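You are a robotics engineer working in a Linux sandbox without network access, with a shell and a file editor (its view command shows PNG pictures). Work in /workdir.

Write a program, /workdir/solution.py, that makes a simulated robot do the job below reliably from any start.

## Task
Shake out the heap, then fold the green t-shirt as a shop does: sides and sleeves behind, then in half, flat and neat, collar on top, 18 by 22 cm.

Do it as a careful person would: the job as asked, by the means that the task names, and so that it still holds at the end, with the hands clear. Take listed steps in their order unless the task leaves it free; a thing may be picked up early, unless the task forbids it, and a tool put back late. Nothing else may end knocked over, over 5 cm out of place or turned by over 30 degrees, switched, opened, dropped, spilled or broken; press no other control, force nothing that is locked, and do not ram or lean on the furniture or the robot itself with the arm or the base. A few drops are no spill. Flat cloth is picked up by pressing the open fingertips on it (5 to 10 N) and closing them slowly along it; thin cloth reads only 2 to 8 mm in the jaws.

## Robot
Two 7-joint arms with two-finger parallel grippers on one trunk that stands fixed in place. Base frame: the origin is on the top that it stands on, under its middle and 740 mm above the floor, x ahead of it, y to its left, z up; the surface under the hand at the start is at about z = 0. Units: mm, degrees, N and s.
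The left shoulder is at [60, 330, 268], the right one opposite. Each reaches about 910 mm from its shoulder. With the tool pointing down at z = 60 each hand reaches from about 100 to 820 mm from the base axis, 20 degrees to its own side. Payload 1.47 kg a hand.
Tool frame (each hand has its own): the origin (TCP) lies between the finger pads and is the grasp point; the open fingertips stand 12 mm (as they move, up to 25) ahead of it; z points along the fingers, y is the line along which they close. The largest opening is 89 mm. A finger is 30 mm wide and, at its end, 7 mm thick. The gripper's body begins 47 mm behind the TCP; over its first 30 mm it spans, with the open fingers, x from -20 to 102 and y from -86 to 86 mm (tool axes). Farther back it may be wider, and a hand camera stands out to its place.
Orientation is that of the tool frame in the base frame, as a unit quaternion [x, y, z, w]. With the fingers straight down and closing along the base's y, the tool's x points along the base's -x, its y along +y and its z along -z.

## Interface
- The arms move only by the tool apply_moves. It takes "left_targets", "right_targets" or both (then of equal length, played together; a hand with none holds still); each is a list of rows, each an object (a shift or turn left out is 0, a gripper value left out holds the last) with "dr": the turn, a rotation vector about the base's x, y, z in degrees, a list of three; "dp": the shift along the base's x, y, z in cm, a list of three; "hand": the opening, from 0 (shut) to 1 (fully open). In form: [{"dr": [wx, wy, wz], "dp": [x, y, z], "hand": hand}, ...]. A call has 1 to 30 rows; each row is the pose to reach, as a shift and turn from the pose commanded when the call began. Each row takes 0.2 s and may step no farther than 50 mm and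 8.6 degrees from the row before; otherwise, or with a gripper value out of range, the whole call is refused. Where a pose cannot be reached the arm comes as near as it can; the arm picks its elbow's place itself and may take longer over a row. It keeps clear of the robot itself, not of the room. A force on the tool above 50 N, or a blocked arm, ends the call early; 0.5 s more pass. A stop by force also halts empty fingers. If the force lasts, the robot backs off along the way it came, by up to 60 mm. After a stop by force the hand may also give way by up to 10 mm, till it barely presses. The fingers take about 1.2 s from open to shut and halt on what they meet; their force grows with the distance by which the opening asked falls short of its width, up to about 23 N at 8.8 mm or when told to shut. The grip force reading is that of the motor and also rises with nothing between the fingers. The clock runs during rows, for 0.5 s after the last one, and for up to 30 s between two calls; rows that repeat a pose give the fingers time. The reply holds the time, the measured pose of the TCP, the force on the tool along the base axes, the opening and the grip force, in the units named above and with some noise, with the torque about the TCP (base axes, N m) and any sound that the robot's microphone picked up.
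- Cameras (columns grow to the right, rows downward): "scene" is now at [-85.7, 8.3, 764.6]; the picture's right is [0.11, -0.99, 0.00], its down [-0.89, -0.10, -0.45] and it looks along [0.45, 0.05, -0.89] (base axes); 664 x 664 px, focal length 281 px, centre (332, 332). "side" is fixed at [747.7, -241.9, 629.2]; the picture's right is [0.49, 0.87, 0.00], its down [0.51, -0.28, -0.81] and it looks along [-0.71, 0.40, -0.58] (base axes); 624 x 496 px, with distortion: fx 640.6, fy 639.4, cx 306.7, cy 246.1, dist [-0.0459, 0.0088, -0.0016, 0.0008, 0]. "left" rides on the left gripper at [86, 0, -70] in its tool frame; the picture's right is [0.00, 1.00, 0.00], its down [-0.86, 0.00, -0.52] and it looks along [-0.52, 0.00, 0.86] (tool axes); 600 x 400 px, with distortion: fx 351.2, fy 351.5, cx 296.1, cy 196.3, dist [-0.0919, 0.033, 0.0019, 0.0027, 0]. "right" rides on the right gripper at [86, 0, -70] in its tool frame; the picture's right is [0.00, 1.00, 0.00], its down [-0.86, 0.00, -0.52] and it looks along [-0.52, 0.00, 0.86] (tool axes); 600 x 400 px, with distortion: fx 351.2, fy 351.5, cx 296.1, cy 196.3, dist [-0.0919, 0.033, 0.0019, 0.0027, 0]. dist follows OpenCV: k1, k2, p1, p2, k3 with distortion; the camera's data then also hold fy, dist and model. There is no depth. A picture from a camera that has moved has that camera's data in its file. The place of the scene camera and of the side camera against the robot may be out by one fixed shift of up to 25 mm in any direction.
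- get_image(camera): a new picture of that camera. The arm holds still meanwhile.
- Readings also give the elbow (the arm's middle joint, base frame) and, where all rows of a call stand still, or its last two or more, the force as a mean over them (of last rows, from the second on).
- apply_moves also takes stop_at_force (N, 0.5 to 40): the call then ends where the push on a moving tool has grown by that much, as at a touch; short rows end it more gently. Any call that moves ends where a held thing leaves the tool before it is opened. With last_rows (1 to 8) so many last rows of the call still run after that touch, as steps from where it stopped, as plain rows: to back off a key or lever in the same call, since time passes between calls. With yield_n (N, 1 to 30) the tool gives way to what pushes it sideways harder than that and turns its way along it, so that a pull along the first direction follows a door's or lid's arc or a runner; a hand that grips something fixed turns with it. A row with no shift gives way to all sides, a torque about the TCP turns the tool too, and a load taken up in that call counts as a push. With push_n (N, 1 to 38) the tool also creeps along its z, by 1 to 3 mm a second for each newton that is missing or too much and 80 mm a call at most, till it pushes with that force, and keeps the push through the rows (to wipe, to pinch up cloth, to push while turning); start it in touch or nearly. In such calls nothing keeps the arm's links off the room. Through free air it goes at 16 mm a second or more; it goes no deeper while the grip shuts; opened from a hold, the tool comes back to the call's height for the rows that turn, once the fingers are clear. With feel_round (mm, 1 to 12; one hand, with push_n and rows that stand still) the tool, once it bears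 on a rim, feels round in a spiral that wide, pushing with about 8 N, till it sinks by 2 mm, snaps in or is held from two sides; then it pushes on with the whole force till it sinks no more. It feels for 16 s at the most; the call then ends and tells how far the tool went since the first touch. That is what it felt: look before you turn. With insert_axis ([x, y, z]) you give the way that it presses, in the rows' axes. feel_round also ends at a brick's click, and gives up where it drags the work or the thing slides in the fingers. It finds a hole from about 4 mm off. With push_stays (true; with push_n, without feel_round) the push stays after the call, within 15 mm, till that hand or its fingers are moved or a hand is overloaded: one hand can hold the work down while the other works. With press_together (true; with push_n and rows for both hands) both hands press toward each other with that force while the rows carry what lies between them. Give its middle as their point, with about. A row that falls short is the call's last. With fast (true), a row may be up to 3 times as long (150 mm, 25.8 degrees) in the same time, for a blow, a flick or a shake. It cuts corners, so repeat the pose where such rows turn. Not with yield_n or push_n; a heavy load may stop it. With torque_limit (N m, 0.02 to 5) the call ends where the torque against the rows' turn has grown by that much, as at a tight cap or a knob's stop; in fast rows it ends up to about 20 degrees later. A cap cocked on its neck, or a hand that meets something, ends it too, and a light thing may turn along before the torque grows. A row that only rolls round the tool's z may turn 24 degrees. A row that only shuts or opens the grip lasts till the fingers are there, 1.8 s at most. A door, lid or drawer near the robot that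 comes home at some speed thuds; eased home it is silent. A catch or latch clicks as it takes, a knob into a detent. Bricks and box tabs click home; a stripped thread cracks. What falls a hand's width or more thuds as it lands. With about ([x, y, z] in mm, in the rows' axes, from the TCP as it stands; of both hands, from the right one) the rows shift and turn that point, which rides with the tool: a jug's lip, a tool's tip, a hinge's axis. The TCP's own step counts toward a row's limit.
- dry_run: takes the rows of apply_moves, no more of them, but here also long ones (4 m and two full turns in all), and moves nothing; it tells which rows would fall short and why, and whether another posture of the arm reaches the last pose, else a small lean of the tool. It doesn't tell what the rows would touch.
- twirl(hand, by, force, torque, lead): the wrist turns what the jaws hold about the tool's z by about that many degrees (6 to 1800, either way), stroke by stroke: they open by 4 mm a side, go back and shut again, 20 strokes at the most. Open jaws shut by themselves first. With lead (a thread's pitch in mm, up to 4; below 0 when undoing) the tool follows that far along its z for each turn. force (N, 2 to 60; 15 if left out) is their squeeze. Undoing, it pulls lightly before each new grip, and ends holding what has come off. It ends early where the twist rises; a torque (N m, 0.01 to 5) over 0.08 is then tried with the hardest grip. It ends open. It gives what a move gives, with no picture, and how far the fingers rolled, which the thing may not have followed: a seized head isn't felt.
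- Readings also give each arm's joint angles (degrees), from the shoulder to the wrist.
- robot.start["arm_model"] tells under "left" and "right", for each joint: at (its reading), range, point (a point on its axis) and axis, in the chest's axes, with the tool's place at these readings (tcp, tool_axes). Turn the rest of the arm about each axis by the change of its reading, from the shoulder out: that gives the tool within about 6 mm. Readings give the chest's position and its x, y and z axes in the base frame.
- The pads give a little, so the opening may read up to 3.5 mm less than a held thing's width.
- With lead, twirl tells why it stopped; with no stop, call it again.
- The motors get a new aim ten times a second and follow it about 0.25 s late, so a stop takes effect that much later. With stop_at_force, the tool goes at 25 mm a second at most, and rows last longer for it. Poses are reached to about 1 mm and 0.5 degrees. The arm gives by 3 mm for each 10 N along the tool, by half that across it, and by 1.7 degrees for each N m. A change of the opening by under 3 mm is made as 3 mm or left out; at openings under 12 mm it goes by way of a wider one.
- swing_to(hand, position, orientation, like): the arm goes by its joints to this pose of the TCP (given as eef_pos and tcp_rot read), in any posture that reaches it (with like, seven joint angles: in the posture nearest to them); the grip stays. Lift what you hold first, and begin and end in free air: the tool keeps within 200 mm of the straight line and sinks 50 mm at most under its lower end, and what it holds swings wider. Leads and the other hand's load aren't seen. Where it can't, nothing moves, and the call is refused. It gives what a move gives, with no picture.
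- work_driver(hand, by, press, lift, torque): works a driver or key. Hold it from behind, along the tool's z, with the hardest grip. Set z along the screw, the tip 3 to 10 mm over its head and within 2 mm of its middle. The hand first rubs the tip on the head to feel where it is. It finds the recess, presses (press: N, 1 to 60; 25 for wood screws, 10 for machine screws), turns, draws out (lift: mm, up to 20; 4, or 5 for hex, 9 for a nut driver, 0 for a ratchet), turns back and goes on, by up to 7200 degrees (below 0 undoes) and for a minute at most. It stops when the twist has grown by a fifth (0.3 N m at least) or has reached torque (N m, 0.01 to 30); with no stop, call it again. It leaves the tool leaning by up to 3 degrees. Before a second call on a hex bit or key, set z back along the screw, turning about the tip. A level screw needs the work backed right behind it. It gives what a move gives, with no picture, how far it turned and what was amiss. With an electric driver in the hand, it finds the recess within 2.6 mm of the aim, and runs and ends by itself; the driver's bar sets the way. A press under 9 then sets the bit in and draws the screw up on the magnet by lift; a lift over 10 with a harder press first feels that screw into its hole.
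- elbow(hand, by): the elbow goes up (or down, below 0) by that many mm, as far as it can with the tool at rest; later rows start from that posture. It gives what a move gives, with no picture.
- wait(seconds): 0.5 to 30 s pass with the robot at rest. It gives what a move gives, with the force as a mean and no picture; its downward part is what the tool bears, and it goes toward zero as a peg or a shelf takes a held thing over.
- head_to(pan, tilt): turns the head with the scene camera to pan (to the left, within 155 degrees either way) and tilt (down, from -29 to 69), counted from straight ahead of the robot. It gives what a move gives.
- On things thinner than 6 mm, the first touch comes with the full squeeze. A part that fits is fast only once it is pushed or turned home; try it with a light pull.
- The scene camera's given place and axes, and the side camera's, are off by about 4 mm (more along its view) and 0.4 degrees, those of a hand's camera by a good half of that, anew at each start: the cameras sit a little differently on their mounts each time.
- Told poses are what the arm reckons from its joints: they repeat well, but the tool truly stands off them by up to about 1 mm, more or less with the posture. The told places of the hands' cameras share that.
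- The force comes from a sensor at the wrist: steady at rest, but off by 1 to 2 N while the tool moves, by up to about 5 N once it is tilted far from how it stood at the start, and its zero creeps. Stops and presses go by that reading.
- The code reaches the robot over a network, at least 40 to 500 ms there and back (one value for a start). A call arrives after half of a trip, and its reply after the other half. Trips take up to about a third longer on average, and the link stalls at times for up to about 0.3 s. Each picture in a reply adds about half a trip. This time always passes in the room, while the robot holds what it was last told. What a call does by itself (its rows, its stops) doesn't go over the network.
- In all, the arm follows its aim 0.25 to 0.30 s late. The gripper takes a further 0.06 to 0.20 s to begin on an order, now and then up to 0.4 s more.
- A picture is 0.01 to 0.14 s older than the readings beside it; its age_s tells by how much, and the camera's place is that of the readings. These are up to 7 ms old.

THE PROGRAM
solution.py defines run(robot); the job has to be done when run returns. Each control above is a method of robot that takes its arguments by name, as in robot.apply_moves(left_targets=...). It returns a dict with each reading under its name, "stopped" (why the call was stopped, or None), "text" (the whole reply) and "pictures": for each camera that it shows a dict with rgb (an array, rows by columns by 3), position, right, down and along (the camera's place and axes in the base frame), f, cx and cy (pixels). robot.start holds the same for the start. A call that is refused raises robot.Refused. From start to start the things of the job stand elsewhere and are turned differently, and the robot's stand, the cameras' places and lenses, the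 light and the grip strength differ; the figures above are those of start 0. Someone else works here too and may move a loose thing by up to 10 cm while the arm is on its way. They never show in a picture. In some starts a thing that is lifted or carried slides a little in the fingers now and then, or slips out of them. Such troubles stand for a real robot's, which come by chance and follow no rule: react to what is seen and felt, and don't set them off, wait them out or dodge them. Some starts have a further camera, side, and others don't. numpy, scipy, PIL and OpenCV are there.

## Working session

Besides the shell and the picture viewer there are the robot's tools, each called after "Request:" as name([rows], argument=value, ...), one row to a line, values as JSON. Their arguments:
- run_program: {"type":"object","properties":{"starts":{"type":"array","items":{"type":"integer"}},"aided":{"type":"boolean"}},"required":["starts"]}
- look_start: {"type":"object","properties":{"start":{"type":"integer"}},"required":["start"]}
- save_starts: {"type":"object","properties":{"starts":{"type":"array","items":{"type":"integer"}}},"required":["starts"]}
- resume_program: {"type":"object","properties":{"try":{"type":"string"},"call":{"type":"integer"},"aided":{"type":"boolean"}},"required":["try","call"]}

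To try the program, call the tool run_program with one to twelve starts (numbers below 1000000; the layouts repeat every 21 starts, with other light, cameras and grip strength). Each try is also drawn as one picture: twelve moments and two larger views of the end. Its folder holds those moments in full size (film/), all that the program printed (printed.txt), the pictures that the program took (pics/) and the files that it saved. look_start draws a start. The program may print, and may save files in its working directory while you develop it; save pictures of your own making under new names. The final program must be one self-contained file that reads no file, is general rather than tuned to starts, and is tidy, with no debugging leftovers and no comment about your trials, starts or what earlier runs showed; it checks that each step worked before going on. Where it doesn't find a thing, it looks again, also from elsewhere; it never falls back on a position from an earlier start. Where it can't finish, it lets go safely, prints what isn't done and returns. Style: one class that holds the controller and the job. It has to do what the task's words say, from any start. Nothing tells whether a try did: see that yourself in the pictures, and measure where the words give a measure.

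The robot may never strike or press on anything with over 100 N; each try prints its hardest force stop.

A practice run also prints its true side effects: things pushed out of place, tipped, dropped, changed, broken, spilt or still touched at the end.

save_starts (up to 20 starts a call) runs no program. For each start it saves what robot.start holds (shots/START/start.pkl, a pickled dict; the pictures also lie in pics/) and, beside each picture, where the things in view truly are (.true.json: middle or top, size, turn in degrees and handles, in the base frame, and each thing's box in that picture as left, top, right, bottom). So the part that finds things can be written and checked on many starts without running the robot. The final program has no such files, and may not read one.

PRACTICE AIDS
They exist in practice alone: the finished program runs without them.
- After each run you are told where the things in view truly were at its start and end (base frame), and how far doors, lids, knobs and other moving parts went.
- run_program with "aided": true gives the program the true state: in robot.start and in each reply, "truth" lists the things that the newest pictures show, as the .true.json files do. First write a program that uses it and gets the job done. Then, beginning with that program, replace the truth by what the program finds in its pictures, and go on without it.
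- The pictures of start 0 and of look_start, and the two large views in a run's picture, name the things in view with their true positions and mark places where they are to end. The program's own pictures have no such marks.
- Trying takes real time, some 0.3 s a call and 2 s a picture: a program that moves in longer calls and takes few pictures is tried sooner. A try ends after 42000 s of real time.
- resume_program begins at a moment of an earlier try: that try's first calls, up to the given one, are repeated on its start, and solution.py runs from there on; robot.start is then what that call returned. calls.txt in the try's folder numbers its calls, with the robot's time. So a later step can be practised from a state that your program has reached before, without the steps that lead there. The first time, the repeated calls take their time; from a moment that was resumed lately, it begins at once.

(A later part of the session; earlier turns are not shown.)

Request:
run_program(starts=[0,3,15,12,13,8], aided=true)

```text
start 0: the program crashed; ended at 141 s after 80 calls; force stops 4, the hardest at 85 N; side effects: none; picture: runs/007_start0/film.png
truly, at the start (base frame, mm): green t-shirt middle [300.0, 16.0, 28.0], its own corners (two of the hem, then the upper outer ends) [[365.0, 7.0, 2.0], [325.0, 90.0, 2.0], [291.0, 113.0, 1.0], [355.0, -59.0, 1.0]], the middle of its top edge [199.0, 23.0, 2.0], 20% lying open
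truly, at the end (base frame, mm): green t-shirt middle [325.0, -274.0, 21.0], its own corners (two of the hem, then the upper outer ends) [[368.0, -214.0, 26.0], [370.0, -194.0, 11.0], [316.0, -273.0, 1.0], [359.0, -393.0, 1.0]], the middle of its top edge [378.0, -347.0, 9.0], 27% lying open
hem [[ 324. -192.]
 [ 318. -217.]] 25.709920264364882 turn -90
near {'left': array([ 330., -234.]), 'right': array([ 387., -375.])} {'left': np.float64(105.28063241106719), 'right': np.float64(-33.0)}
far {'left': array([ 312., -209.]), 'right': array([ 353., -375.])} {'left': 130, 'right': np.float64(-31.0)}
half [ 378. -347.] -204.0
Traceback (most recent call last):
  File "solution.py", line 428, in run
    e.survey({'left': [e.P((440, 220), 130, 0, (0, 10), gap=40)], 'right': [e.P((260, 0), 130, 150, gap=40)]})
    ~~~~~~~~^^^^^^^^^^^^^^^^^^^^^^^^^^^^^^^^^^^^^^^^^^^^^^^^^^^^^^^^^^^^^^^^^^^^^^^^^^^^^^^^^^^^^^^^^^^^^^^^^^
  File "solution.py", line 302, in survey
    for h in HANDS: self.prepare(h, paths[h])
                    ~~~~~~~~~~~~^^^^^^^^^^^^^
  File "solution.py", line 141, in prepare
    self.swing(hand, poses[0], options[best])
    ~~~~~~~~~~^^^^^^^^^^^^^^^^^^^^^^^^^^^^^^^
  File "solution.py", line 126, in swing
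    self.call("swing_to", hand=hand, position=tcp.tolist(), orientation=turn.as_quat().tolist(), like=q.tolist())
    ~~~~~~~~~^^^^^^^^^^^^^^^^^^^^^^^^^^^^^^^^^^^^^^^^^^^^^^^^^^^^^^^^^^^^^^^^^^^^^^^^^^^^^^^^^^^^^^^^^^^^^^^^^^^^
  File "solution.py", line 151, in call
    self.state = getattr(self.robot, name)(**arguments)
                 ~~~~~~~~~~~~~~~~~~~~~~~~~^^^^^^^^^^^^^
Refused: it found no way there; nothing moved

start 3: the program crashed; ended at 81 s after 44 calls; force stops 3, the hardest at 75 N; side effects: none; picture: runs/007_start3/film.png
truly, at the start (base frame, mm): green t-shirt middle [226.0, 6.0, 28.0], its own corners (two of the hem, then the upper outer ends) [[291.0, -2.0, 2.0], [249.0, 80.0, 2.0], [215.0, 101.0, 1.0], [283.0, -69.0, 1.0]], the middle of its top edge [124.0, 10.0, 2.0], 21% lying open
truly, at the end (base frame, mm): green t-shirt middle [255.0, -255.0, 25.0], its own corners (two of the hem, then the upper outer ends) [[317.0, -300.0, 5.0], [241.0, -282.0, 3.0], [336.0, -205.0, 2.0], [397.0, -292.0, 3.0]], the middle of its top edge [191.0, -300.0, 15.0], 23% lying open
hem [[ 241. -282.]
 [ 317. -300.]] 78.10249675906654 turn -90
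near {'left': array([ 258., -299.]), 'right': array([ 358., -205.])} {'left': np.float64(-64.0), 'right': np.float64(20.0)}
Traceback (most recent call last):
  File "solution.py", line 403, in run
    e.side_fold(-1, c1, pts, lat, gap, rise, lean_end)
    ~~~~~~~~~~~^^^^^^^^^^^^^^^^^^^^^^^^^^^^^^^^^^^^^^^
  File "solution.py", line 342, in side_fold
    self.pinch(spots, {h: [p[h] for p in steps] for h in HANDS}, gap=gap, via=via)
    ~~~~~~~~~~^^^^^^^^^^^^^^^^^^^^^^^^^^^^^^^^^^^^^^^^^^^^^^^^^^^^^^^^^^^^^^^^^^^^
  File "solution.py", line 285, in pinch
    self.prepare(h, paths[h][-1:] + list((then or {}).get(h, [])))
    ~~~~~~~~~~~~^^^^^^^^^^^^^^^^^^^^^^^^^^^^^^^^^^^^^^^^^^^^^^^^^^
  File "solution.py", line 141, in prepare
    self.swing(hand, poses[0], options[best])
    ~~~~~~~~~~^^^^^^^^^^^^^^^^^^^^^^^^^^^^^^^
  File "solution.py", line 126, in swing
    self.call("swing_to", hand=hand, position=tcp.tolist(), orientation=turn.as_quat().tolist(), like=q.tolist())
    ~~~~~~~~~^^^^^^^^^^^^^^^^^^^^^^^^^^^^^^^^^^^^^^^^^^^^^^^^^^^^^^^^^^^^^^^^^^^^^^^^^^^^^^^^^^^^^^^^^^^^^^^^^^^^
  File "solution.py", line 151, in call
    self.state = getattr(self.robot, name)(**arguments)
                 ~~~~~~~~~~~~~~~~~~~~~~~~~^^^^^^^^^^^^^
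Refused: it found no way there; nothing moved

start 15: the program crashed; ended at 75 s after 42 calls; force stops 1, the hardest at 73 N; side effects: none; picture: runs/007_start15/film.png
truly, at the start (base frame, mm): green t-shirt middle [273.0, -98.0, 28.0], its own corners (two of the hem, then the upper outer ends) [[338.0, -110.0, 2.0], [301.0, -26.0, 2.0], [268.0, -2.0, 1.0], [325.0, -176.0, 1.0]], the middle of its top edge [172.0, -87.0, 2.0], 20% lying open
truly, at the end (base frame, mm): green t-shirt middle [312.0, -269.0, 22.0], its own corners (two of the hem, then the upper outer ends) [[368.0, -248.0, 35.0], [342.0, -237.0, 33.0], [282.0, -250.0, 1.0], [395.0, -327.0, 48.0]], the middle of its top edge [418.0, -329.0, 25.0], 28% lying open
hem [[ 342. -237.]
 [ 368. -248.]] 28.231188426986208 turn -90
near {'left': array([ 354., -254.]), 'right': array([ 299., -250.])} {'left': np.float64(119.23121387283237), 'right': np.float64(177.97687861271675)}
Traceback (most recent call last):
  File "solution.py", line 403, in run
    e.side_fold(-1, c1, pts, lat, gap, rise, lean_end)
    ~~~~~~~~~~~^^^^^^^^^^^^^^^^^^^^^^^^^^^^^^^^^^^^^^^
  File "solution.py", line 342, in side_fold
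    self.pinch(spots, {h: [p[h] for p in steps] for h in HANDS}, gap=gap, via=via)
    ~~~~~~~~~~^^^^^^^^^^^^^^^^^^^^^^^^^^^^^^^^^^^^^^^^^^^^^^^^^^^^^^^^^^^^^^^^^^^^
  File "solution.py", line 285, in pinch
    self.prepare(h, paths[h][-1:] + list((then or {}).get(h, [])))
    ~~~~~~~~~~~~^^^^^^^^^^^^^^^^^^^^^^^^^^^^^^^^^^^^^^^^^^^^^^^^^^
  File "solution.py", line 141, in prepare
    self.swing(hand, poses[0], options[best])
    ~~~~~~~~~~^^^^^^^^^^^^^^^^^^^^^^^^^^^^^^^
  File "solution.py", line 126, in swing
    self.call("swing_to", hand=hand, position=tcp.tolist(), orientation=turn.as_quat().tolist(), like=q.tolist())
    ~~~~~~~~~^^^^^^^^^^^^^^^^^^^^^^^^^^^^^^^^^^^^^^^^^^^^^^^^^^^^^^^^^^^^^^^^^^^^^^^^^^^^^^^^^^^^^^^^^^^^^^^^^^^^
  File "solution.py", line 151, in call
    self.state = getattr(self.robot, name)(**arguments)
                 ~~~~~~~~~~~~~~~~~~~~~~~~~^^^^^^^^^^^^^
Refused: it found no way there; nothing moved

start 12: the program crashed; ended at 80 s after 44 calls; force stops 0; side effects: none; picture: runs/007_start12/film.png
truly, at the start (base frame, mm): green t-shirt middle [307.0, -65.0, 28.0], its own corners (two of the hem, then the upper outer ends) [[363.0, -99.0, 2.0], [357.0, -7.0, 2.0], [334.0, 27.0, 1.0], [329.0, -156.0, 1.0]], the middle of its top edge [215.0, -20.0, 2.0], 20% lying open
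truly, at the end (base frame, mm): green t-shirt middle [234.0, -227.0, 27.0], its own corners (two of the hem, then the upper outer ends) [[313.0, -280.0, 7.0], [299.0, -278.0, 10.0], [312.0, -247.0, 1.0], [195.0, -239.0, 49.0]], the middle of its top edge [221.0, -248.0, 1.0], 16% lying open
hem [[ 299. -278.]
 [ 313. -280.]] 14.142135623730951 turn -90
near {'left': array([ 311., -295.]), 'right': array([ 329., -247.])} {'left': np.float64(-105.0), 'right': np.float64(112.0)}
Traceback (most recent call last):
  File "solution.py", line 403, in run
    e.side_fold(-1, c1, pts, lat, gap, rise, lean_end)
    ~~~~~~~~~~~^^^^^^^^^^^^^^^^^^^^^^^^^^^^^^^^^^^^^^^
  File "solution.py", line 342, in side_fold
    self.pinch(spots, {h: [p[h] for p in steps] for h in HANDS}, gap=gap, via=via)
    ~~~~~~~~~~^^^^^^^^^^^^^^^^^^^^^^^^^^^^^^^^^^^^^^^^^^^^^^^^^^^^^^^^^^^^^^^^^^^^
  File "solution.py", line 285, in pinch
    self.prepare(h, paths[h][-1:] + list((then or {}).get(h, [])))
    ~~~~~~~~~~~~^^^^^^^^^^^^^^^^^^^^^^^^^^^^^^^^^^^^^^^^^^^^^^^^^^
  File "solution.py", line 141, in prepare
    self.swing(hand, poses[0], options[best])
    ~~~~~~~~~~^^^^^^^^^^^^^^^^^^^^^^^^^^^^^^^
  File "solution.py", line 126, in swing
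    self.call("swing_to", hand=hand, position=tcp.tolist(), orientation=turn.as_quat().tolist(), like=q.tolist())
    ~~~~~~~~~^^^^^^^^^^^^^^^^^^^^^^^^^^^^^^^^^^^^^^^^^^^^^^^^^^^^^^^^^^^^^^^^^^^^^^^^^^^^^^^^^^^^^^^^^^^^^^^^^^^^
  File "solution.py", line 151, in call
    self.state = getattr(self.robot, name)(**arguments)
                 ~~~~~~~~~~~~~~~~~~~~~~~~~^^^^^^^^^^^^^
Refused: it found no way there; nothing moved

start 13: the program crashed; ended at 107 s after 65 calls; force stops 7, the hardest at 91 N; side effects: pressed on the robot itself with the arm or base; picture: runs/007_start13/film.png
truly, at the start (base frame, mm): green t-shirt middle [325.0, 33.0, 28.0], its own corners (two of the hem, then the upper outer ends) [[390.0, 24.0, 2.0], [350.0, 107.0, 2.0], [317.0, 130.0, 1.0], [380.0, -43.0, 1.0]], the middle of its top edge [223.0, 41.0, 2.0], 21% lying open
truly, at the end (base frame, mm): green t-shirt middle [251.0, -246.0, 20.0], its own corners (two of the hem, then the upper outer ends) [[313.0, -310.0, 5.0], [312.0, -253.0, 7.0], [324.0, -258.0, 1.0], [388.0, -324.0, 5.0]], the middle of its top edge [246.0, -308.0, 1.0], 24% lying open
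hem [[ 312. -253.]
 [ 313. -310.]] 57.0087712549569 turn 90
near {'left': array([ 321., -270.]), 'right': array([ 338., -258.])} {'left': np.float64(136.0), 'right': np.float64(119.0)}
far {'left': array([ 304., -327.]), 'right': array([ 374., -324.])} {'left': 136, 'right': np.float64(116.0)}
half [ 246. -308.] -281.5
Traceback (most recent call last):
  File "solution.py", line 422, in run
    e.prepare('right', go); e.move(speed=90, right=go)
    ~~~~~~~~~^^^^^^^^^^^^^
  File "solution.py", line 141, in prepare
    self.swing(hand, poses[0], options[best])
    ~~~~~~~~~~^^^^^^^^^^^^^^^^^^^^^^^^^^^^^^^
  File "solution.py", line 126, in swing
    self.call("swing_to", hand=hand, position=tcp.tolist(), orientation=turn.as_quat().tolist(), like=q.tolist())
    ~~~~~~~~~^^^^^^^^^^^^^^^^^^^^^^^^^^^^^^^^^^^^^^^^^^^^^^^^^^^^^^^^^^^^^^^^^^^^^^^^^^^^^^^^^^^^^^^^^^^^^^^^^^^^
  File "solution.py", line 151, in call
    self.state = getattr(self.robot, name)(**arguments)
                 ~~~~~~~~~~~~~~~~~~~~~~~~~^^^^^^^^^^^^^
Refused: it found no way there; nothing moved

start 8: the program crashed; ended at 96 s after 63 calls; force stops 6, the hardest at 79 N; side effects: none; picture: runs/007_start8/film.png
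truly, at the start (base frame, mm): green t-shirt middle [252.0, 11.0, 28.0], its own corners (two of the hem, then the upper outer ends) [[312.0, -16.0, 2.0], [297.0, 74.0, 2.0], [270.0, 105.0, 1.0], [284.0, -77.0, 1.0]], the middle of its top edge [156.0, 46.0, 2.0], 21% lying open
truly, at the end (base frame, mm): green t-shirt middle [363.0, -237.0, 23.0], its own corners (two of the hem, then the upper outer ends) [[427.0, -243.0, 22.0], [419.0, -211.0, 18.0], [398.0, -225.0, 1.0], [387.0, -356.0, 15.0]], the middle of its top edge [406.0, -298.0, 2.0], 24% lying open
hem [[ 336. -216.]
 [ 365. -228.]] 31.38470965295043 turn 90
near {'left': array([ 348., -233.]), 'right': array([ 341., -240.])} {'left': np.float64(112.14285714285711), 'right': np.float64(107.7792207792208)}
far {'left': array([ 353., -245.]), 'right': array([ 389., -344.])} {'left': 130, 'right': np.float64(6.0)}
half [ 406. -298.] -227.0
Traceback (most recent call last):
  File "solution.py", line 424, in run
    e.pinch(spots, {h: [p[h] for p in steps] for h in HANDS}, gap=36, via=via, floor=4)
    ~~~~~~~^^^^^^^^^^^^^^^^^^^^^^^^^^^^^^^^^^^^^^^^^^^^^^^^^^^^^^^^^^^^^^^^^^^^^^^^^^^^
  File "solution.py", line 282, in pinch
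    self.prepare(h, paths[h] + list((then or {}).get(h, [])))
    ~~~~~~~~~~~~^^^^^^^^^^^^^^^^^^^^^^^^^^^^^^^^^^^^^^^^^^^^^
  File "solution.py", line 141, in prepare
    self.swing(hand, poses[0], options[best])
    ~~~~~~~~~~^^^^^^^^^^^^^^^^^^^^^^^^^^^^^^^
  File "solution.py", line 126, in swing
    self.call("swing_to", hand=hand, position=tcp.tolist(), orientation=turn.as_quat().tolist(), like=q.tolist())
    ~~~~~~~~~^^^^^^^^^^^^^^^^^^^^^^^^^^^^^^^^^^^^^^^^^^^^^^^^^^^^^^^^^^^^^^^^^^^^^^^^^^^^^^^^^^^^^^^^^^^^^^^^^^^^
  File "solution.py", line 151, in call
    self.state = getattr(self.robot, name)(**arguments)
                 ~~~~~~~~~~~~~~~~~~~~~~~~~^^^^^^^^^^^^^
Refused: it found no way there; nothing moved
```

```bash
cd /workdir && for s in 0 3 12 13; do echo == $s; sed -n 3,14p runs/007_start$s/log.txt | sed 's/el\[[^]]*\]//g' | cut -c1-260; done; grep -h -o "real [0-9]* t [0-9.]* [^ ].*\] l \[" runs/007_start*/log.txt | cut -c1-330 | head -30
```

```text
== 0
  [apply_moves] real 5 t 9.9  ["left joints allow a turn about the tool's z of: [220.0, -170.0]", "right joints allow a turn about the tool's z of: [190.0, -200.0]"] l [291, 104, 91, 2, 0, 0] F[-0.1, 0.1, -0.1] w35.7  r [352, -50, 91, 18, 0, 0] F[-0.1, 0.2, -0
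  [apply_moves] real 49 t 11.7  ["left joints allow a turn about the tool's z of: [220.0, -170.0]", "right joints allow a turn about the tool's z of: [140.0, -250.0]"] l [294, 99, 4, 3, 0, 1] F[-0.6, -2.1, 9.0] w37.4  r [353, -45, 7, 18, 0, -1] F[-1.1, 2.9, 11
  [apply_moves] real 129 t 14.2  ["left joints allow a turn about the tool's z of: [220.0, -170.0]", "right joints allow a turn about the tool's z of: [140.0, -250.0]"] l [292, 101, 5, 3, 0, 0] F[0.3, -0.5, 4.7] w2.8  r [354, -46, 9, 19, 0, 0] F[-1.3, 1.6, 12.
  [apply_moves] real 96 t 17.0 stopped in row 8 (left hand): the held thing left the tool; the commanded pose is now the measured one ["left joints allow a turn about the tool's z of: [200.0, -220.0]", "right joints allow a turn about the tool's z of: [220.0, 
  [apply_moves] real 14 t 18.0  ["left joints allow a turn about the tool's z of: [190.0, -220.0]", "right joints allow a turn about the tool's z of: [220.0, -190.0]"] l [390, 215, 440, 0, 0, 0] F[0.3, -0.2, 0.7] w0.0  r [390, -214, 439, 0, 0, 0] F[0.0, 0.0, -
  [apply_moves] real 14 t 18.9  ["left joints allow a turn about the tool's z of: [190.0, -230.0]", "right joints allow a turn about the tool's z of: [230.0, -190.0]"] l [390, 228, 440, 0, 0, 0] F[0.1, 0.1, 0.2] w0.0  r [390, -228, 439, 0, 0, 0] F[0.0, 0.1, -0
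  [apply_moves] real 13 t 19.8  ["left joints allow a turn about the tool's z of: [190.0, -230.0]", "right joints allow a turn about the tool's z of: [230.0, -190.0]"] l [390, 243, 440, 0, 0, 0] F[0.2, 0.1, 0.7] w0.0  r [390, -243, 439, 0, 0, 0] F[0.1, 0.0, -0
  [apply_moves] real 14 t 20.8  ["left joints allow a turn about the tool's z of: [190.0, -230.0]", "right joints allow a turn about the tool's z of: [230.0, -190.0]"] l [390, 257, 440, 0, 0, 0] F[0.1, 0.0, 0.1] w0.0  r [390, -257, 440, 0, 0, 0] F[0.1, 0.1, -0
  [apply_moves] real 14 t 21.7  ["left joints allow a turn about the tool's z of: [190.0, -230.0]", "right joints allow a turn about the tool's z of: [230.0, -190.0]"] l [390, 271, 440, 0, 0, 0] F[0.5, 0.2, 0.2] w0.0  r [390, -271, 439, 0, 0, 0] F[0.0, 0.1, -0
  [apply_moves] real 36 t 24.1  ["left joints allow a turn about the tool's z of: [190.0, -230.0]", "right joints allow a turn about the tool's z of: [230.0, -190.0]"] l [390, 271, 440, 0, 0, 0] F[0.0, 0.3, 0.1] w0.0  r [390, -271, 440, 0, 0, 0] F[0.1, 0.1, -0
   truth scene [[424, -213, 238], [413, -192, 238], [332, -307, 148], [448, -339, 175]] [435.0, -330.0, 140.0] 0.12 450.0
  [apply_moves] real 65 t 27.7  ["left joints allow a turn about the tool's z of: [210.0, -180.0]", "right joints allow a turn about the tool's z of: [180.0, -200.0]"] l [199, 191, 25, 0, 20, -10] F[-0.5, 0.3, -0.6] w0.0  r [200, -190, 25, 0, 20, 10] F[0.2, -0
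== 3
   prepare left -41 -> 3 [  6. -10.  15.  90.   3. 100.  21.]
  [swing_to] real 3 t 9.1   l [430, 170, 430, 0, 0, 0] F[-0.2, 0.2, 0.0] w88.9  r [430, -170, 430, 0, 0, 0] F[0.2, 0.2, 0.3] w88.9 
  [apply_moves] real 6 t 11.0  ["left joints allow a turn about the tool's z of: [280.0, -160.0]", "right joints allow a turn about the tool's z of: [190.0, -200.0]"] l [215, 92, 90, 4, 0, 0] F[-0.5, 0.0, 0.4] w36.5  r [279, -60, 90, 19, 0, 0] F[-0.2, 0.2, -0.
  [apply_moves] real 79 t 13.2  ["left joints allow a turn about the tool's z of: [230.0, -140.0]", "right joints allow a turn about the tool's z of: [140.0, -260.0]"] l [217, 86, 6, 3, 0, 1] F[-0.2, -2.2, 11.1] w36.5  r [281, -55, 5, 19, 0, -1] F[-0.8, 3.0, 9
  [apply_moves] real 278 t 19.1  ["left joints allow a turn about the tool's z of: [230.0, -140.0]", "right joints allow a turn about the tool's z of: [140.0, -260.0]"] l [216, 90, 5, 4, 0, 0] F[0.2, 0.1, 4.4] w4.2  r [282, -54, 8, 19, 0, -1] F[-1.9, -1.9, 19.
  [apply_moves] real 81 t 21.9 stopped in row 8 (left hand): the held thing left the tool; the commanded pose is now the measured one ["left joints allow a turn about the tool's z of: [200.0, -220.0]", "right joints allow a turn about the tool's z of: [220.0, 
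  [apply_moves] real 17 t 22.7  ["left joints allow a turn about the tool's z of: [200.0, -170.0]", "right joints allow a turn about the tool's z of: [220.0, -190.0]"] l [389, 214, 437, 0, 0, 0] F[0.0, -0.1, -0.2] w0.0  r [388, -213, 438, 0, 0, 0] F[0.1, 0.0, 
  [apply_moves] real 16 t 23.6  ["left joints allow a turn about the tool's z of: [200.0, -230.0]", "right joints allow a turn about the tool's z of: [230.0, -190.0]"] l [388, 228, 438, 0, 0, 0] F[0.0, 0.1, 0.1] w0.0  r [388, -227, 438, 0, 0, 0] F[-0.1, 0.0, -
  [apply_moves] real 18 t 24.4  ["left joints allow a turn about the tool's z of: [200.0, -230.0]", "right joints allow a turn about the tool's z of: [230.0, -190.0]"] l [388, 242, 438, 0, 0, 0] F[-0.1, -0.3, -0.1] w0.0  r [388, -240, 438, 0, 0, 0] F[0.1, -0.1
  [apply_moves] real 17 t 25.3  ["left joints allow a turn about the tool's z of: [200.0, -230.0]", "right joints allow a turn about the tool's z of: [230.0, -190.0]"] l [388, 256, 438, 0, 0, 0] F[0.0, 0.2, 0.0] w0.0  r [388, -254, 439, 0, 0, 0] F[0.1, 0.0, -0
  [apply_moves] real 16 t 26.2  ["left joints allow a turn about the tool's z of: [200.0, -230.0]", "right joints allow a turn about the tool's z of: [240.0, -190.0]"] l [388, 270, 438, 0, 0, 0] F[-0.1, -0.1, -0.1] w0.0  r [389, -269, 438, 0, 0, 0] F[0.2, 0.0,
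  [apply_moves] real 43 t 28.4  ["left joints allow a turn about the tool's z of: [200.0, -230.0]", "right joints allow a turn about the tool's z of: [240.0, -190.0]"] l [388, 270, 438, 0, 0, 0] F[-0.1, -0.2, -0.2] w0.0  r [389, -269, 438, 0, 0, 0] F[0.0, 0.0,
== 12
  [apply_moves] real 5 t 9.9  ["left joints allow a turn about the tool's z of: [210.0, -180.0]", "right joints allow a turn about the tool's z of: [190.0, -200.0]"] l [332, 17, 90, -8, 0, 0] F[-0.4, 0.4, 0.3] w36.4  r [328, -147, 90, 7, 0, 0] F[-0.4, -0.1, -0
  [apply_moves] real 84 t 12.2  ["left joints allow a turn about the tool's z of: [260.0, -130.0]", "right joints allow a turn about the tool's z of: [150.0, -200.0]"] l [334, 13, 6, -8, 0, 1] F[-1.1, -2.2, 10.7] w35.6  r [331, -142, 5, 7, 0, -1] F[0.2, 3.7, 1
  [apply_moves] real 281 t 18.0  ["left joints allow a turn about the tool's z of: [260.0, -130.0]", "right joints allow a turn about the tool's z of: [190.0, -200.0]"] l [334, 13, 8, -8, 0, 0] F[-0.4, -2.5, 9.0] w5.2  r [332, -142, 9, 7, 0, 0] F[-1.0, 2.5, 15
  [apply_moves] real 78 t 20.5 stopped in row 8 (left hand): the held thing left the tool; the commanded pose is now the measured one ["left joints allow a turn about the tool's z of: [200.0, -220.0]", "right joints allow a turn about the tool's z of: [220.0, 
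  [apply_moves] real 20 t 21.4  ["left joints allow a turn about the tool's z of: [200.0, -220.0]", "right joints allow a turn about the tool's z of: [220.0, -200.0]"] l [388, 201, 415, -1, 0, 0] F[0.0, 0.2, 0.2] w0.0  r [388, -211, 416, 0, 0, 0] F[0.0, 0.1, -
  [apply_moves] real 20 t 22.3  ["left joints allow a turn about the tool's z of: [190.0, -230.0]", "right joints allow a turn about the tool's z of: [230.0, -200.0]"] l [388, 213, 415, -1, 0, 0] F[-0.1, 0.0, -0.2] w0.0  r [388, -225, 415, 1, 0, 0] F[-0.1, 0.1
  [apply_moves] real 22 t 23.1  ["left joints allow a turn about the tool's z of: [190.0, -230.0]", "right joints allow a turn about the tool's z of: [230.0, -190.0]"] l [388, 228, 415, -1, 0, 0] F[-0.2, 0.0, -0.3] w0.0  r [388, -238, 416, 0, 0, 0] F[-0.1, 0.1
  [apply_moves] real 20 t 24.0  ["left joints allow a turn about the tool's z of: [190.0, -230.0]", "right joints allow a turn about the tool's z of: [230.0, -190.0]"] l [387, 242, 415, -1, 0, 0] F[-0.3, -0.1, 0.0] w0.0  r [388, -252, 416, 0, 0, 0] F[0.0, -0.1
  [apply_moves] real 19 t 24.9  ["left joints allow a turn about the tool's z of: [190.0, -240.0]", "right joints allow a turn about the tool's z of: [240.0, -190.0]"] l [388, 256, 415, -1, 0, 0] F[-0.2, -0.2, -0.3] w0.0  r [388, -267, 415, 0, 0, 0] F[-0.1, 0.
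  [apply_moves] real 50 t 27.2  ["left joints allow a turn about the tool's z of: [190.0, -240.0]", "right joints allow a turn about the tool's z of: [240.0, -190.0]"] l [387, 256, 415, -1, 0, 0] F[-0.3, 0.1, -0.1] w0.0  r [387, -266, 416, 0, 0, 0] F[-0.1, -0.
   truth scene [[399, -254, 212], [370, -273, 210], [339, -220, 146], [391, -286, 380]] [311.0, -290.0, 191.0] 0.12 432.0
  [apply_moves] real 85 t 30.5  ["left joints allow a turn about the tool's z of: [200.0, -180.0]", "right joints allow a turn about the tool's z of: [180.0, -200.0]"] l [199, 191, 24, -1, 20, -10] F[-1.3, 0.7, -0.4] w0.0  r [199, -190, 26, 0, 20, 10] F[-0.4, 
== 13
  [apply_moves] real 4 t 10.2  ["left joints allow a turn about the tool's z of: [210.0, -180.0]", "right joints allow a turn about the tool's z of: [140.0, -240.0]"] l [317, 120, 90, 2, 0, 0] F[-0.4, 0.4, -0.1] w35.6  r [377, -34, 90, 18, 0, 0] F[-0.2, -0.6, 
  [apply_moves] real 48 t 12.0  ["left joints allow a turn about the tool's z of: [260.0, -130.0]", "right joints allow a turn about the tool's z of: [150.0, -250.0]"] l [320, 116, 5, 2, 0, 1] F[-1.1, -2.3, 10.7] w36.9  r [378, -29, 7, 18, 0, -1] F[-1.7, 2.4, 
  [apply_moves] real 286 t 17.9  ["left joints allow a turn about the tool's z of: [210.0, -130.0]", "right joints allow a turn about the tool's z of: [150.0, -250.0]"] l [320, 118, 6, 2, 0, 0] F[0.2, -1.4, 6.8] w3.7  r [378, -29, 9, 18, 0, -1] F[-1.6, 3.1, 10
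  [apply_moves] real 69 t 20.3 stopped in row 8 (left hand): the held thing left the tool; the commanded pose is now the measured one ["left joints allow a turn about the tool's z of: [200.0, -220.0]", "right joints allow a turn about the tool's z of: [220.0, 
  [apply_moves] real 19 t 21.2  ["left joints allow a turn about the tool's z of: [190.0, -220.0]", "right joints allow a turn about the tool's z of: [220.0, -190.0]"] l [390, 215, 438, 0, 0, 0] F[-0.3, 0.1, 0.0] w0.0  r [390, -214, 438, 0, 0, 0] F[0.0, -0.2, 
  [apply_moves] real 19 t 22.2  ["left joints allow a turn about the tool's z of: [190.0, -230.0]", "right joints allow a turn about the tool's z of: [230.0, -190.0]"] l [390, 228, 439, 0, 0, 0] F[-0.2, 0.0, 0.2] w0.0  r [390, -229, 439, 0, 0, 0] F[0.0, -0.1, 
  [apply_moves] real 17 t 23.1  ["left joints allow a turn about the tool's z of: [190.0, -230.0]", "right joints allow a turn about the tool's z of: [230.0, -190.0]"] l [390, 242, 439, 0, 0, 0] F[-0.4, 0.0, -0.1] w0.0  r [390, -242, 439, 0, 0, 0] F[0.0, -0.3,
  [apply_moves] real 18 t 24.0  ["left joints allow a turn about the tool's z of: [190.0, -230.0]", "right joints allow a turn about the tool's z of: [230.0, -190.0]"] l [389, 256, 439, 0, 0, 0] F[-0.4, 0.3, -0.3] w0.0  r [390, -256, 439, 0, 0, 0] F[-0.2, 0.0,
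  [apply_moves] real 19 t 25.0  ["left joints allow a turn about the tool's z of: [190.0, -230.0]", "right joints allow a turn about the tool's z of: [230.0, -190.0]"] l [390, 270, 439, 0, 0, 0] F[-0.1, 0.1, 0.3] w0.0  r [390, -270, 439, 0, 0, 0] F[0.0, -0.2, 
  [apply_moves] real 48 t 27.3  ["left joints allow a turn about the tool's z of: [190.0, -230.0]", "right joints allow a turn about the tool's z of: [230.0, -190.0]"] l [390, 271, 439, 0, 0, 0] F[-0.3, -0.1, -0.3] w0.0  r [390, -270, 439, 0, 0, 0] F[-0.1, 0.0
   truth scene [[376, -294, 236], [352, -266, 236], [338, -243, 170], [401, -294, 177]] [291.0, -301.0, 215.0] 0.14 457.0
  [apply_moves] real 109 t 31.6  ["left joints allow a turn about the tool's z of: [210.0, -180.0]", "right joints allow a turn about the tool's z of: [180.0, -210.0]"] l [200, 190, 25, 0, 20, -10] F[-0.4, -0.3, 0.0] w0.0  r [199, -190, 26, 0, 20, 10] F[-0.9, 
real 96 t 17.0 stopped in row 8 (left hand): the held thing left the tool; the commanded pose is now the measured one ["left joints allow a turn about the tool's z of: [200.0, -220.0]", "right joints allow a turn about the tool's z of: [220.0, -200.0]", 'stopped in row 8 (left hand): the held thing left the tool; the commanded p
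real 5 t 35.7 stopped in row 6 (right hand): the force on the tool passed its limit at 66 N (the readings are from after the stop) (hand on the other arm); the commanded pose is now the measured one ['left hand out of reach, approached as far as the arm can: row 6 (row 6: the arm would meet the other arm; short by 61.0 mm and 11
real 5 t 37.6 stopped in row 7 (left hand): the arm was blocked (hand on the other arm); the commanded pose is now the measured one ["left joints allow a turn about the tool's z of: [190.0, -190.0]", "right joints allow a turn about the tool's z of: [250.0, -190.0]", 'stops so far: 2, the hardest at 66 N', 'stopped in row 7 (lef
real 13 t 72.7 stopped in row 7 (right hand): the arm was blocked (forearm on something outside); the commanded pose is now the measured one ['left hand out of reach, approached as far as the arm can: row 7 (row 7: the arm would meet the other arm; short by 16.0 mm and 3.0 degrees)', "left joints allow a turn about the tool's z 
real 6 t 97.8 stopped in row 9 (right hand): the force on the tool passed its limit at 59 N (the readings are from after the stop) (hand on the other arm); the commanded pose is now the measured one ["left joints allow a turn about the tool's z of: [190.0, -190.0]", "right joints allow a turn about the tool's z of: [320.0, -140.
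real 18 t 103.8 stopped in row 3 (right hand): the force on the tool passed its limit at 63 N (the readings are from after the stop) (hand on the other arm); the commanded pose is now the measured one ["left joints allow a turn about the tool's z of: [180.0, -230.0]", "right joints allow a turn about the tool's z of: [280.0, -80
real 21 t 105.4 stopped in row 3 (right hand): the force on the tool passed its limit at 85 N (the readings are from after the stop) (hand on the other arm); the commanded pose is now the measured one ["left joints allow a turn about the tool's z of: [180.0, -240.0]", "right joints allow a turn about the tool's z of: [280.0, -70
real 6 t 122.3 stopped (right hand): the arm was blocked (forearm on something outside); the commanded pose is now the measured one ['the right forearm leant on something, up to 116 N', 'hardest press of base, trunk or arm so far: 111 N', 'stops so far: 7, the hardest at 85 N', 'stopped (right hand): the arm was blocked (forearm
real 5 t 124.8 stopped in row 7 (right hand): the arm was blocked (forearm on something outside); the commanded pose is now the measured one ['left hand out of reach, approached as far as the arm can: row 7 (row 7: the arm is stretched; short by 28.0 mm and 0.0 degrees)', "left joints allow a turn about the tool's z of: [230.0, 
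real 4 t 129.9 stopped (right hand): the arm was blocked (forearm on something outside); the commanded pose is now the measured one ['the right forearm leant on something, up to 34 N', 'hardest press of base, trunk or arm so far: 111 N', 'stops so far: 9, the hardest at 85 N', 'stopped (right hand): the arm was blocked (forearm 
real 78 t 20.5 stopped in row 8 (left hand): the held thing left the tool; the commanded pose is now the measured one ["left joints allow a turn about the tool's z of: [200.0, -220.0]", "right joints allow a turn about the tool's z of: [220.0, -200.0]", 'stopped in row 8 (left hand): the held thing left the tool; the commanded p
real 5 t 41.3 stopped in row 8 (left hand): the arm was blocked (hand on the other arm); the commanded pose is now the measured one ['left hand out of reach, approached as far as the arm can: row 8 (row 8: the arm would meet the other arm; short by 60.0 mm and 1.0 degrees)', 'right hand out of reach, approached as far as the arm
real 2 t 43.2 stopped in row 1 (left hand): the arm was blocked (hand on the other arm); the commanded pose is now the measured one ["left joints allow a turn about the tool's z of: [260.0, -120.0]", "right joints allow a turn about the tool's z of: [300.0, -100.0]", 'stops so far: 2', 'stopped in row 1 (left hand): the arm was 
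real 69 t 20.3 stopped in row 8 (left hand): the held thing left the tool; the commanded pose is now the measured one ["left joints allow a turn about the tool's z of: [200.0, -220.0]", "right joints allow a turn about the tool's z of: [220.0, -200.0]", 'stopped in row 8 (left hand): the held thing left the tool; the commanded p
real 5 t 39.3 stopped in row 7 (right hand): the force on the tool passed its limit at 79 N (the readings are from after the stop) (hand on the other arm); the commanded pose is now the measured one ['left hand out of reach, approached as far as the arm can: row 7 (row 7: the arm would meet the other arm; short by 39.0 mm and 6.
real 4 t 40.9 stopped in row 5 (right hand): the force on the tool passed its limit at 69 N (the readings are from after the stop) (hand on the other arm); the commanded pose is now the measured one ["left joints allow a turn about the tool's z of: [210.0, -170.0]", "right joints allow a turn about the tool's z of: [290.0, -170.
real 4 t 69.1 stopped in row 7 (right hand): the force on the tool passed its limit at 80 N (the readings are from after the stop) (hand on the other arm); the commanded pose is now the measured one ['left hand out of reach, approached as far as the arm can: row 6 (row 6: the arm would meet the other arm; short by 68.0 mm and 11
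real 5 t 91.1 stopped in row 7 (left hand): the force on the tool passed its limit at 91 N (the readings are from after the stop); the commanded pose is now the measured one ['left hand out of reach, approached as far as the arm can: row 7 (row 7: the arm would meet the other arm; short by 69.0 mm and 11.0 degrees)', "left joint
real 7 t 95.8 stopped in row 6 (left hand): the arm was blocked (hand on the other arm); the commanded pose is now the measured one ['left hand out of reach, approached as far as the arm can: row 5 (row 5: the arm would meet the other arm; short by 4.0 mm and 0.0 degrees)', "left joints allow a turn about the tool's z of: [90.0,
real 4 t 96.9 stopped in row 2 (left hand): the arm was blocked (hand on the other arm); the commanded pose is now the measured one ["left joints allow a turn about the tool's z of: [70.0, -10.0]", "right joints allow a turn about the tool's z of: [280.0, -160.0]", 'the left upper arm leant on something, up to 46 N', 'hardest pr
real 5 t 98.5 stopped in row 5 (right hand): the force on the tool passed its limit at 74 N (the readings are from after the stop) (hand on the other arm); the commanded pose is now the measured one ["left joints allow a turn about the tool's z of: [130.0, -220.0]", "right joints allow a turn about the tool's z of: [270.0, -90.0
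real 5 t 100.1 stopped in row 4 (left hand): the force on the tool passed its limit at 89 N (the readings are from after the stop) (hand on the other arm); the commanded pose is now the measured one ['left hand out of reach, approached as far as the arm can: row 4 (row 4: the arm is stretched; short by 4.0 mm and 1.0 degrees)', 
real 3 t 104.4 stopped (right hand): the force on the tool passed its limit at 77 N (the readings are from after the stop) (hand on the other arm); the commanded pose is now the measured one ['hardest press of base, trunk or arm so far: 164 N', 'stops so far: 9, the hardest at 91 N', 'stopped (right hand): the force on the tool 
real 3 t 105.4 stopped in row 2 (left hand): the arm was blocked (arm near the other arm); the commanded pose is now the measured one ['left hand out of reach, approached as far as the arm can: row 1 (row 1: the arm would meet the other arm; short by 12.0 mm and 2.0 degrees)', 'right hand out of reach, approached as far as the a
real 28 t 21.6 stopped in row 1 (left hand): the held thing left the tool; the commanded pose is now the measured one ["left joints allow a turn about the tool's z of: [200.0, -220.0]", "right joints allow a turn about the tool's z of: [220.0, -190.0]", 'stopped in row 1 (left hand): the held thing left the tool; the commanded p
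real 5 t 39.5 stopped in row 7 (right hand): the force on the tool passed its limit at 73 N (the readings are from after the stop) (hand on the other arm); the commanded pose is now the measured one ['left hand out of reach, approached as far as the arm can: row 7 (row 7: the arm would meet the other arm; short by 62.0 mm and 2.
real 81 t 21.9 stopped in row 8 (left hand): the held thing left the tool; the commanded pose is now the measured one ["left joints allow a turn about the tool's z of: [200.0, -220.0]", "right joints allow a turn about the tool's z of: [220.0, -190.0]", 'stopped in row 8 (left hand): the held thing left the tool; the commanded p
real 5 t 41.7 stopped in row 8 (right hand): the force on the tool passed its limit at 75 N (the readings are from after the stop) (hand on the other arm); the commanded pose is now the measured one ['left hand out of reach, approached as far as the arm can: row 7 (row 7: the arm would meet the other arm; short by 4.0 mm and 0.0
real 8 t 44.1 stopped in row 6 (right hand): the force on the tool passed its limit at 58 N (the readings are from after the stop) (hand on the other arm); the commanded pose is now the measured one ["left joints allow a turn about the tool's z of: [270.0, -120.0]", "right joints allow a turn about the tool's z of: [340.0, -100.
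real 6 t 81.0 stopped in row 6 (right hand): the force on the tool passed its limit at 67 N (the readings are from after the stop) (hand on the other arm); the commanded pose is now the measured one ['left hand out of reach, approached as far as the arm can: row 5 (row 5: the arm would meet the other arm; short by 78.0 mm and 13
```

View /workdir/runs/007_start12/film.png

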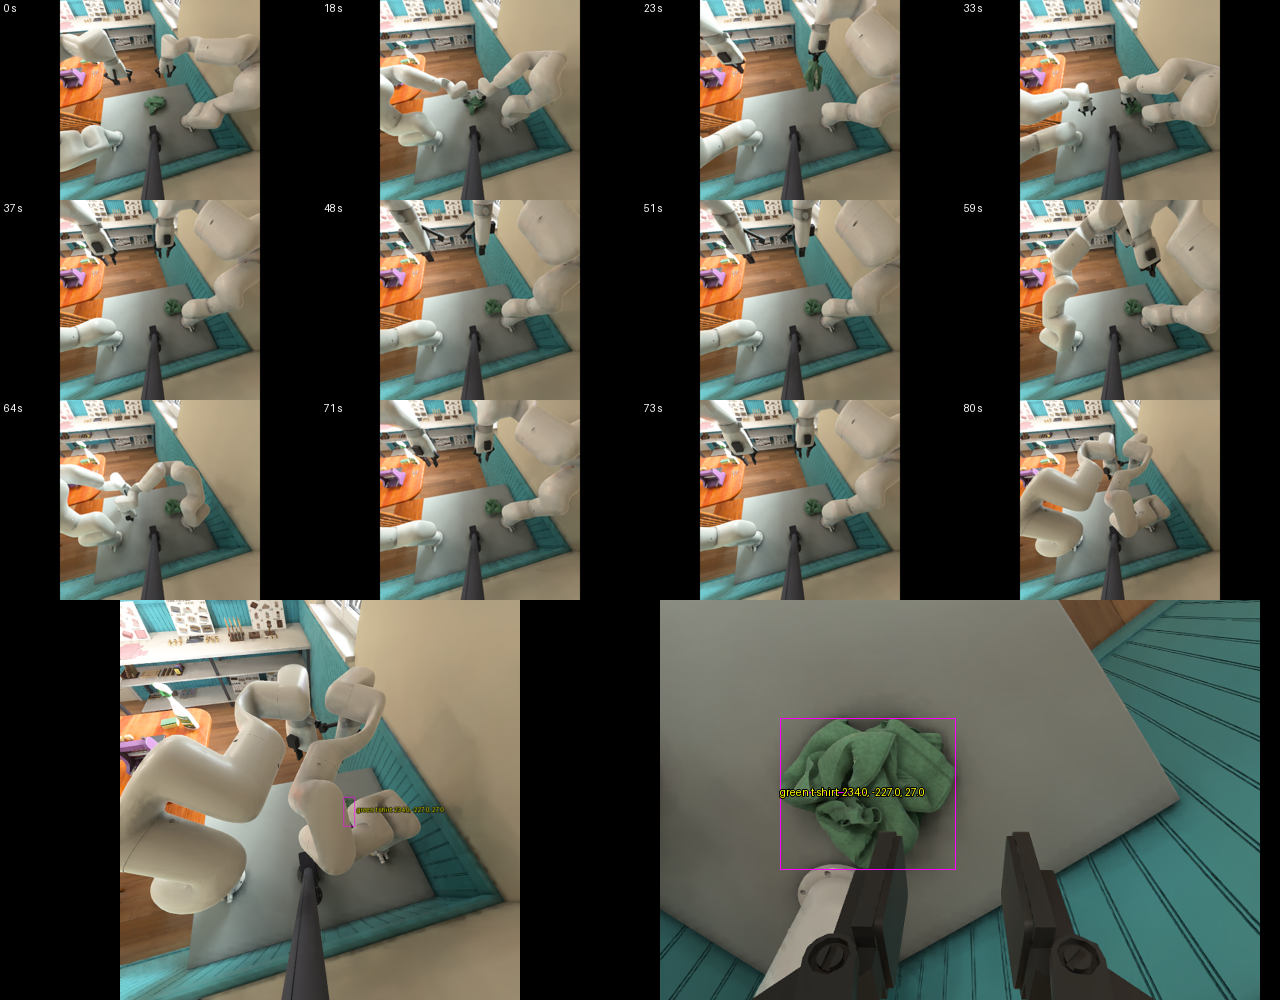

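```bash
cd /workdir && cat > lg.py <<'E'
import sys,re
for l in open(sys.argv[1]):
    l=re.sub(r'"(left|right) joints allow[^"]*",? ?','',l); l=re.sub(r"'stopped[^']*',? ?",'',l); l=l.replace('; the commanded pose is now the measured one','').replace('[]','').replace('apply_moves','mv').replace(', ',',')
    if len(sys.argv)<3: l=re.sub(r' el\[[^]]*\]','',l)
    print(l.rstrip()[:300])
E
python3 lg.py runs/007_start12/log.txt | sed -n '4,7p;14,50p'; for s in 0 3 8 13 15; do python3 lg.py runs/007_start$s/log.txt | grep -m1 -A1 "left the tool" | cut -c1-250; done
```

```text
  [mv] real 84 t 12.2   l [334,13,6,-8,0,1] F[-1.1,-2.2,10.7] w35.6 r [331,-142,5,7,0,-1] F[0.2,3.7,11.0] w37.3
  [mv] real 281 t 18.0   l [334,13,8,-8,0,0] F[-0.4,-2.5,9.0] w5.2 r [332,-142,9,7,0,0] F[-1.0,2.5,15.2] w4.3
  [mv] real 78 t 20.5 stopped in row 8 (left hand): the held thing left the tool  l [388,186,415,-1,0,0] F[-0.5,-0.2,0.1] w0.0 r [388,-196,416,0,0,0] F[-0.1,0.3,-0.6] w4.0
  [mv] real 20 t 21.4   l [388,201,415,-1,0,0] F[0.0,0.2,0.2] w0.0 r [388,-211,416,0,0,0] F[0.0,0.1,-0.9] w4.0
  [mv] real 85 t 30.5   l [199,191,24,-1,20,-10] F[-1.3,0.7,-0.4] w0.0 r [199,-190,26,0,20,10] F[-0.4,-0.7,4.4] w4.0
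  [mv] real 86 t 33.4   l [220,190,68,-1,20,-10] F[-0.6,0.8,-0.8] w45.5 r [220,-191,67,0,20,10] F[0.3,0.0,-0.6] w45.2
  [mv] real 19 t 36.1   l [430,170,430,0,0,0] F[-0.4,0.1,0.1] w39.2 r [429,-169,430,0,0,0] F[-0.1,-0.2,-0.1] w40.3
   truth left [[313,-280,7],[299,-278,10],[312,-247,1],[195,-239,49]] [221.0,-248.0,1.0] 0.16 83.0
   truth right [[313,-280,7],[299,-278,10],[312,-247,1],[195,-239,49]] [221.0,-248.0,1.0] 0.16 83.0
   truth scene [[313,-280,7],[299,-278,10],[312,-247,1],[195,-239,49]] [221.0,-248.0,1.0] 0.16 83.0
   prepare right -15 -> 27 [-47. -20.  53.  89.  16. 102.   9.]
  [swing_to] real 4 t 39.1   l [430,170,430,0,0,0] F[-0.3,0.2,0.0] w39.2 r [430,-170,430,0,0,0] F[-0.1,0.0,-0.4] w40.3
  [mv] real 5 t 41.3 stopped in row 8 (left hand): the arm was blocked (hand on the other arm) ['left hand out of reach,approached as far as the arm can: row 8 (row 8: the arm would meet the other arm; short by 60.0 mm and 1.0 degrees)','right hand out of reach,approached as far as the arm can: row 
  [mv] real 3 t 42.4  ['right hand out of reach,approached as far as the arm can: row 2 (row 2: the arm would meet the other arm; short by 4.0 mm and 1.0 degrees)','stops so far: 1'] l [330,-191,107,-9,-1,3] F[-14.1,36.2,8.9] w32.0 r [324,-286,104,135,2,-4] F[13.3,-36.0,-9.1] w37.3
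  [mv] real 2 t 43.2 stopped in row 1 (left hand): the arm was blocked (hand on the other arm) ['stops so far: 2',] l [329,-192,106,-10,-1,4] F[-0.7,1.3,-0.3] w36.4 r [324,-285,104,135,2,-4] F[0.3,0.0,-0.5] w37.3
  [mv] real 5 t 45.7  ['stops so far: 2'] l [331,-191,108,-10,-1,4] F[-0.4,0.0,0.0] w0.0 r [324,-286,104,135,2,-4] F[0.3,-0.1,-0.1] w0.0
  [mv] real 6 t 48.1  ['stops so far: 2'] l [381,143,481,-90,-1,0] F[-0.9,0.6,0.1] w0.0 r [381,-142,481,90,0,0] F[0.1,-0.5,-0.1] w0.0
  [mv] real 8 t 51.2  ['stops so far: 2'] l [381,142,471,-90,0,0] F[-0.6,0.1,0.1] w0.0 r [380,-142,470,90,0,0] F[-0.1,-0.2,-0.4] w0.0
   truth scene [[313,-280,7],[299,-278,10],[312,-247,1],[195,-239,49]] [221.0,-248.0,1.0] 0.16 83.0
   prepare left -33 -> 29 [ 11. -12.  15.  84.   3. 107. -63.]
  [swing_to] real 4 t 52.9  ['stops so far: 2'] l [380,141,470,-90,0,0] F[-0.6,0.3,0.0] w0.0 r [380,-142,470,90,0,0] F[0.1,-0.2,-0.4] w0.0
   prepare right -17 -> 30 [ 12. -12.  15.  84.   3. 107. -63.]
  [swing_to] real 4 t 54.5  ['stops so far: 2'] l [380,141,470,-90,0,0] F[-0.4,0.2,0.2] w0.0 r [380,-141,470,90,0,0] F[0.2,-0.1,-0.4] w0.0
  [mv] real 12 t 59.1  ['stops so far: 2'] l [486,-273,450,-167,0,39] F[0.6,-1.1,-1.4] w0.0 r [204,-274,450,0,25,24] F[0.4,-0.2,-0.7] w0.0
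   truth scene [[313,-280,7],[299,-278,10],[312,-247,1],[195,-239,49]] [221.0,-248.0,1.0] 0.16 83.0
  [mv] real 13 t 64.4  ['stops so far: 2'] l [471,171,8,-176,0,8] F[0.2,-0.4,-0.2] w0.0 r [189,172,8,0,10,0] F[0.2,-0.1,-0.6] w0.0
   truth scene [[313,-280,7],[299,-278,10],[312,-247,1],[195,-239,49]] [221.0,-248.0,1.0] 0.16 83.0
  [mv] real 5 t 67.1  ['stops so far: 2'] l [491,192,51,-176,0,8] F[-0.6,-0.1,-0.2] w44.8 r [208,192,50,0,10,0] F[-0.2,-0.5,-0.9] w45.2
   prepare right -473 -> 13 [ 36.  34.  39. 106. -14.  51.  80.]
  [swing_to] real 2 t 68.2  ['stops so far: 2'] l [491,191,51,-176,0,8] F[-0.6,0.0,-0.6] w44.8 r [209,192,51,0,10,0] F[0.3,0.1,-0.1] w45.2
  [mv] real 5 t 71.3  ['stops so far: 2'] l [437,167,412,-18,0,0] F[-0.7,0.1,-0.5] w39.6 r [410,-162,412,8,0,0] F[0.1,-0.1,-0.5] w40.3
  [mv] real 2 t 72.3  ['stops so far: 2'] l [430,170,431,0,0,0] F[-0.1,-0.1,0.1] w39.6 r [431,-171,430,0,0,0] F[0.1,-0.1,-0.5] w40.3
   truth left [[313,-280,7],[299,-278,10],[312,-247,1],[195,-239,49]] [221.0,-248.0,1.0] 0.16 83.0
   truth right [[313,-280,7],[299,-278,10],[312,-247,1],[195,-239,49]] [221.0,-248.0,1.0] 0.16 83.0
   truth scene [[313,-280,7],[299,-278,10],[312,-247,1],[195,-239,49]] [221.0,-248.0,1.0] 0.16 83.0
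   prepare left -1970 -> -1761 [-70. -35.  59.  87.  31. 110.  -5.]
  [swing_to] real 4 t 75.1  ['stops so far: 2'] l [430,169,430,0,0,0] F[-0.1,0.4,-0.4] w39.6 r [430,-171,430,0,0,0] F[0.0,-0.1,-0.4] w40.3
   prepare right -2391 -> -254 [-103.  -66.   41.   82.   62.  137.  -29.]
  [swing_to] real 6 t 77.9  ['stops so far: 2'] l [430,169,430,0,0,0] F[-0.2,0.6,-0.4] w39.6 r [430,-170,430,0,0,0] F[0.1,-0.1,-0.4] w40.3
  [mv] real 4 t 79.3  ['left hand out of reach,approached as far as the arm can: row 4 (row 4: the arm would meet the other arm; short by 21.0 mm and 3.0 degrees)','stops so far: 2'] l [381,-70,280,-45,1,1] F[3.2,14.8,-2.5] w35.6 r [371,-220,270,50,-1,-3] F[-3.8,-14.1,1.9] w34.4
   prepare left -2065 -> -1790 [-104.  -77.  148.   22.   27.   94.  -26.]
  [mv] real 96 t 17.0 stopped in row 8 (left hand): the held thing left the tool  l [390,201,440,0,0,0] F[0.2,-0.1,0.4] w0.0 r [390,-201,440,0,0,0] F[0.0,0.0,-0.6] w2.4
  [mv] real 14 t 18.0   l [390,215,440,0,0,0] F[0.3,-0.2,0.7] w0.0 r [390,-214,439,0,0,0] F[0.0,0.0,-0.7] w2.4
  [mv] real 81 t 21.9 stopped in row 8 (left hand): the held thing left the tool  l [389,200,438,0,0,0] F[-0.3,0.2,0.1] w0.0 r [388,-198,438,0,0,0] F[-0.2,-0.1,-0.6] w3.4
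  [mv] real 17 t 22.7   l [389,214,437,0,0,0] F[0.0,-0.1,-0.2] w0.0 r [388,-213,438,0,0,0] F[0.1,0.0,-0.4] w3.4
  [mv] real 79 t 21.3 stopped in row 8 (left hand): the held thing left the tool  l [391,200,439,0,0,0] F[0.1,0.2,-0.2] w0.0 r [391,-201,439,0,0,0] F[0.0,-0.2,-0.3] w2.3
  [mv] real 16 t 22.1   l [390,214,439,0,0,0] F[0.6,-0.1,-0.2] w0.0 r [391,-215,439,0,0,0] F[0.1,0.3,-0.4] w2.3
  [mv] real 69 t 20.3 stopped in row 8 (left hand): the held thing left the tool  l [390,200,439,0,0,0] F[-0.3,0.1,0.3] w0.0 r [390,-200,439,0,0,0] F[-0.2,-0.4,-0.6] w3.7
  [mv] real 19 t 21.2   l [390,215,438,0,0,0] F[-0.3,0.1,0.0] w0.0 r [390,-214,438,0,0,0] F[0.0,-0.2,-0.5] w3.7
  [mv] real 28 t 21.6 stopped in row 1 (left hand): the held thing left the tool  l [390,214,440,0,0,0] F[0.2,-0.2,0.1] w0.0 r [390,-214,439,0,0,0] F[0.2,-0.3,-0.3] w2.3
  [mv] real 15 t 22.4   l [390,229,439,0,0,0] F[-0.3,-0.1,0.0] w0.0 r [390,-229,440,0,0,0] F[0.8,-0.4,-0.6] w2.3
```

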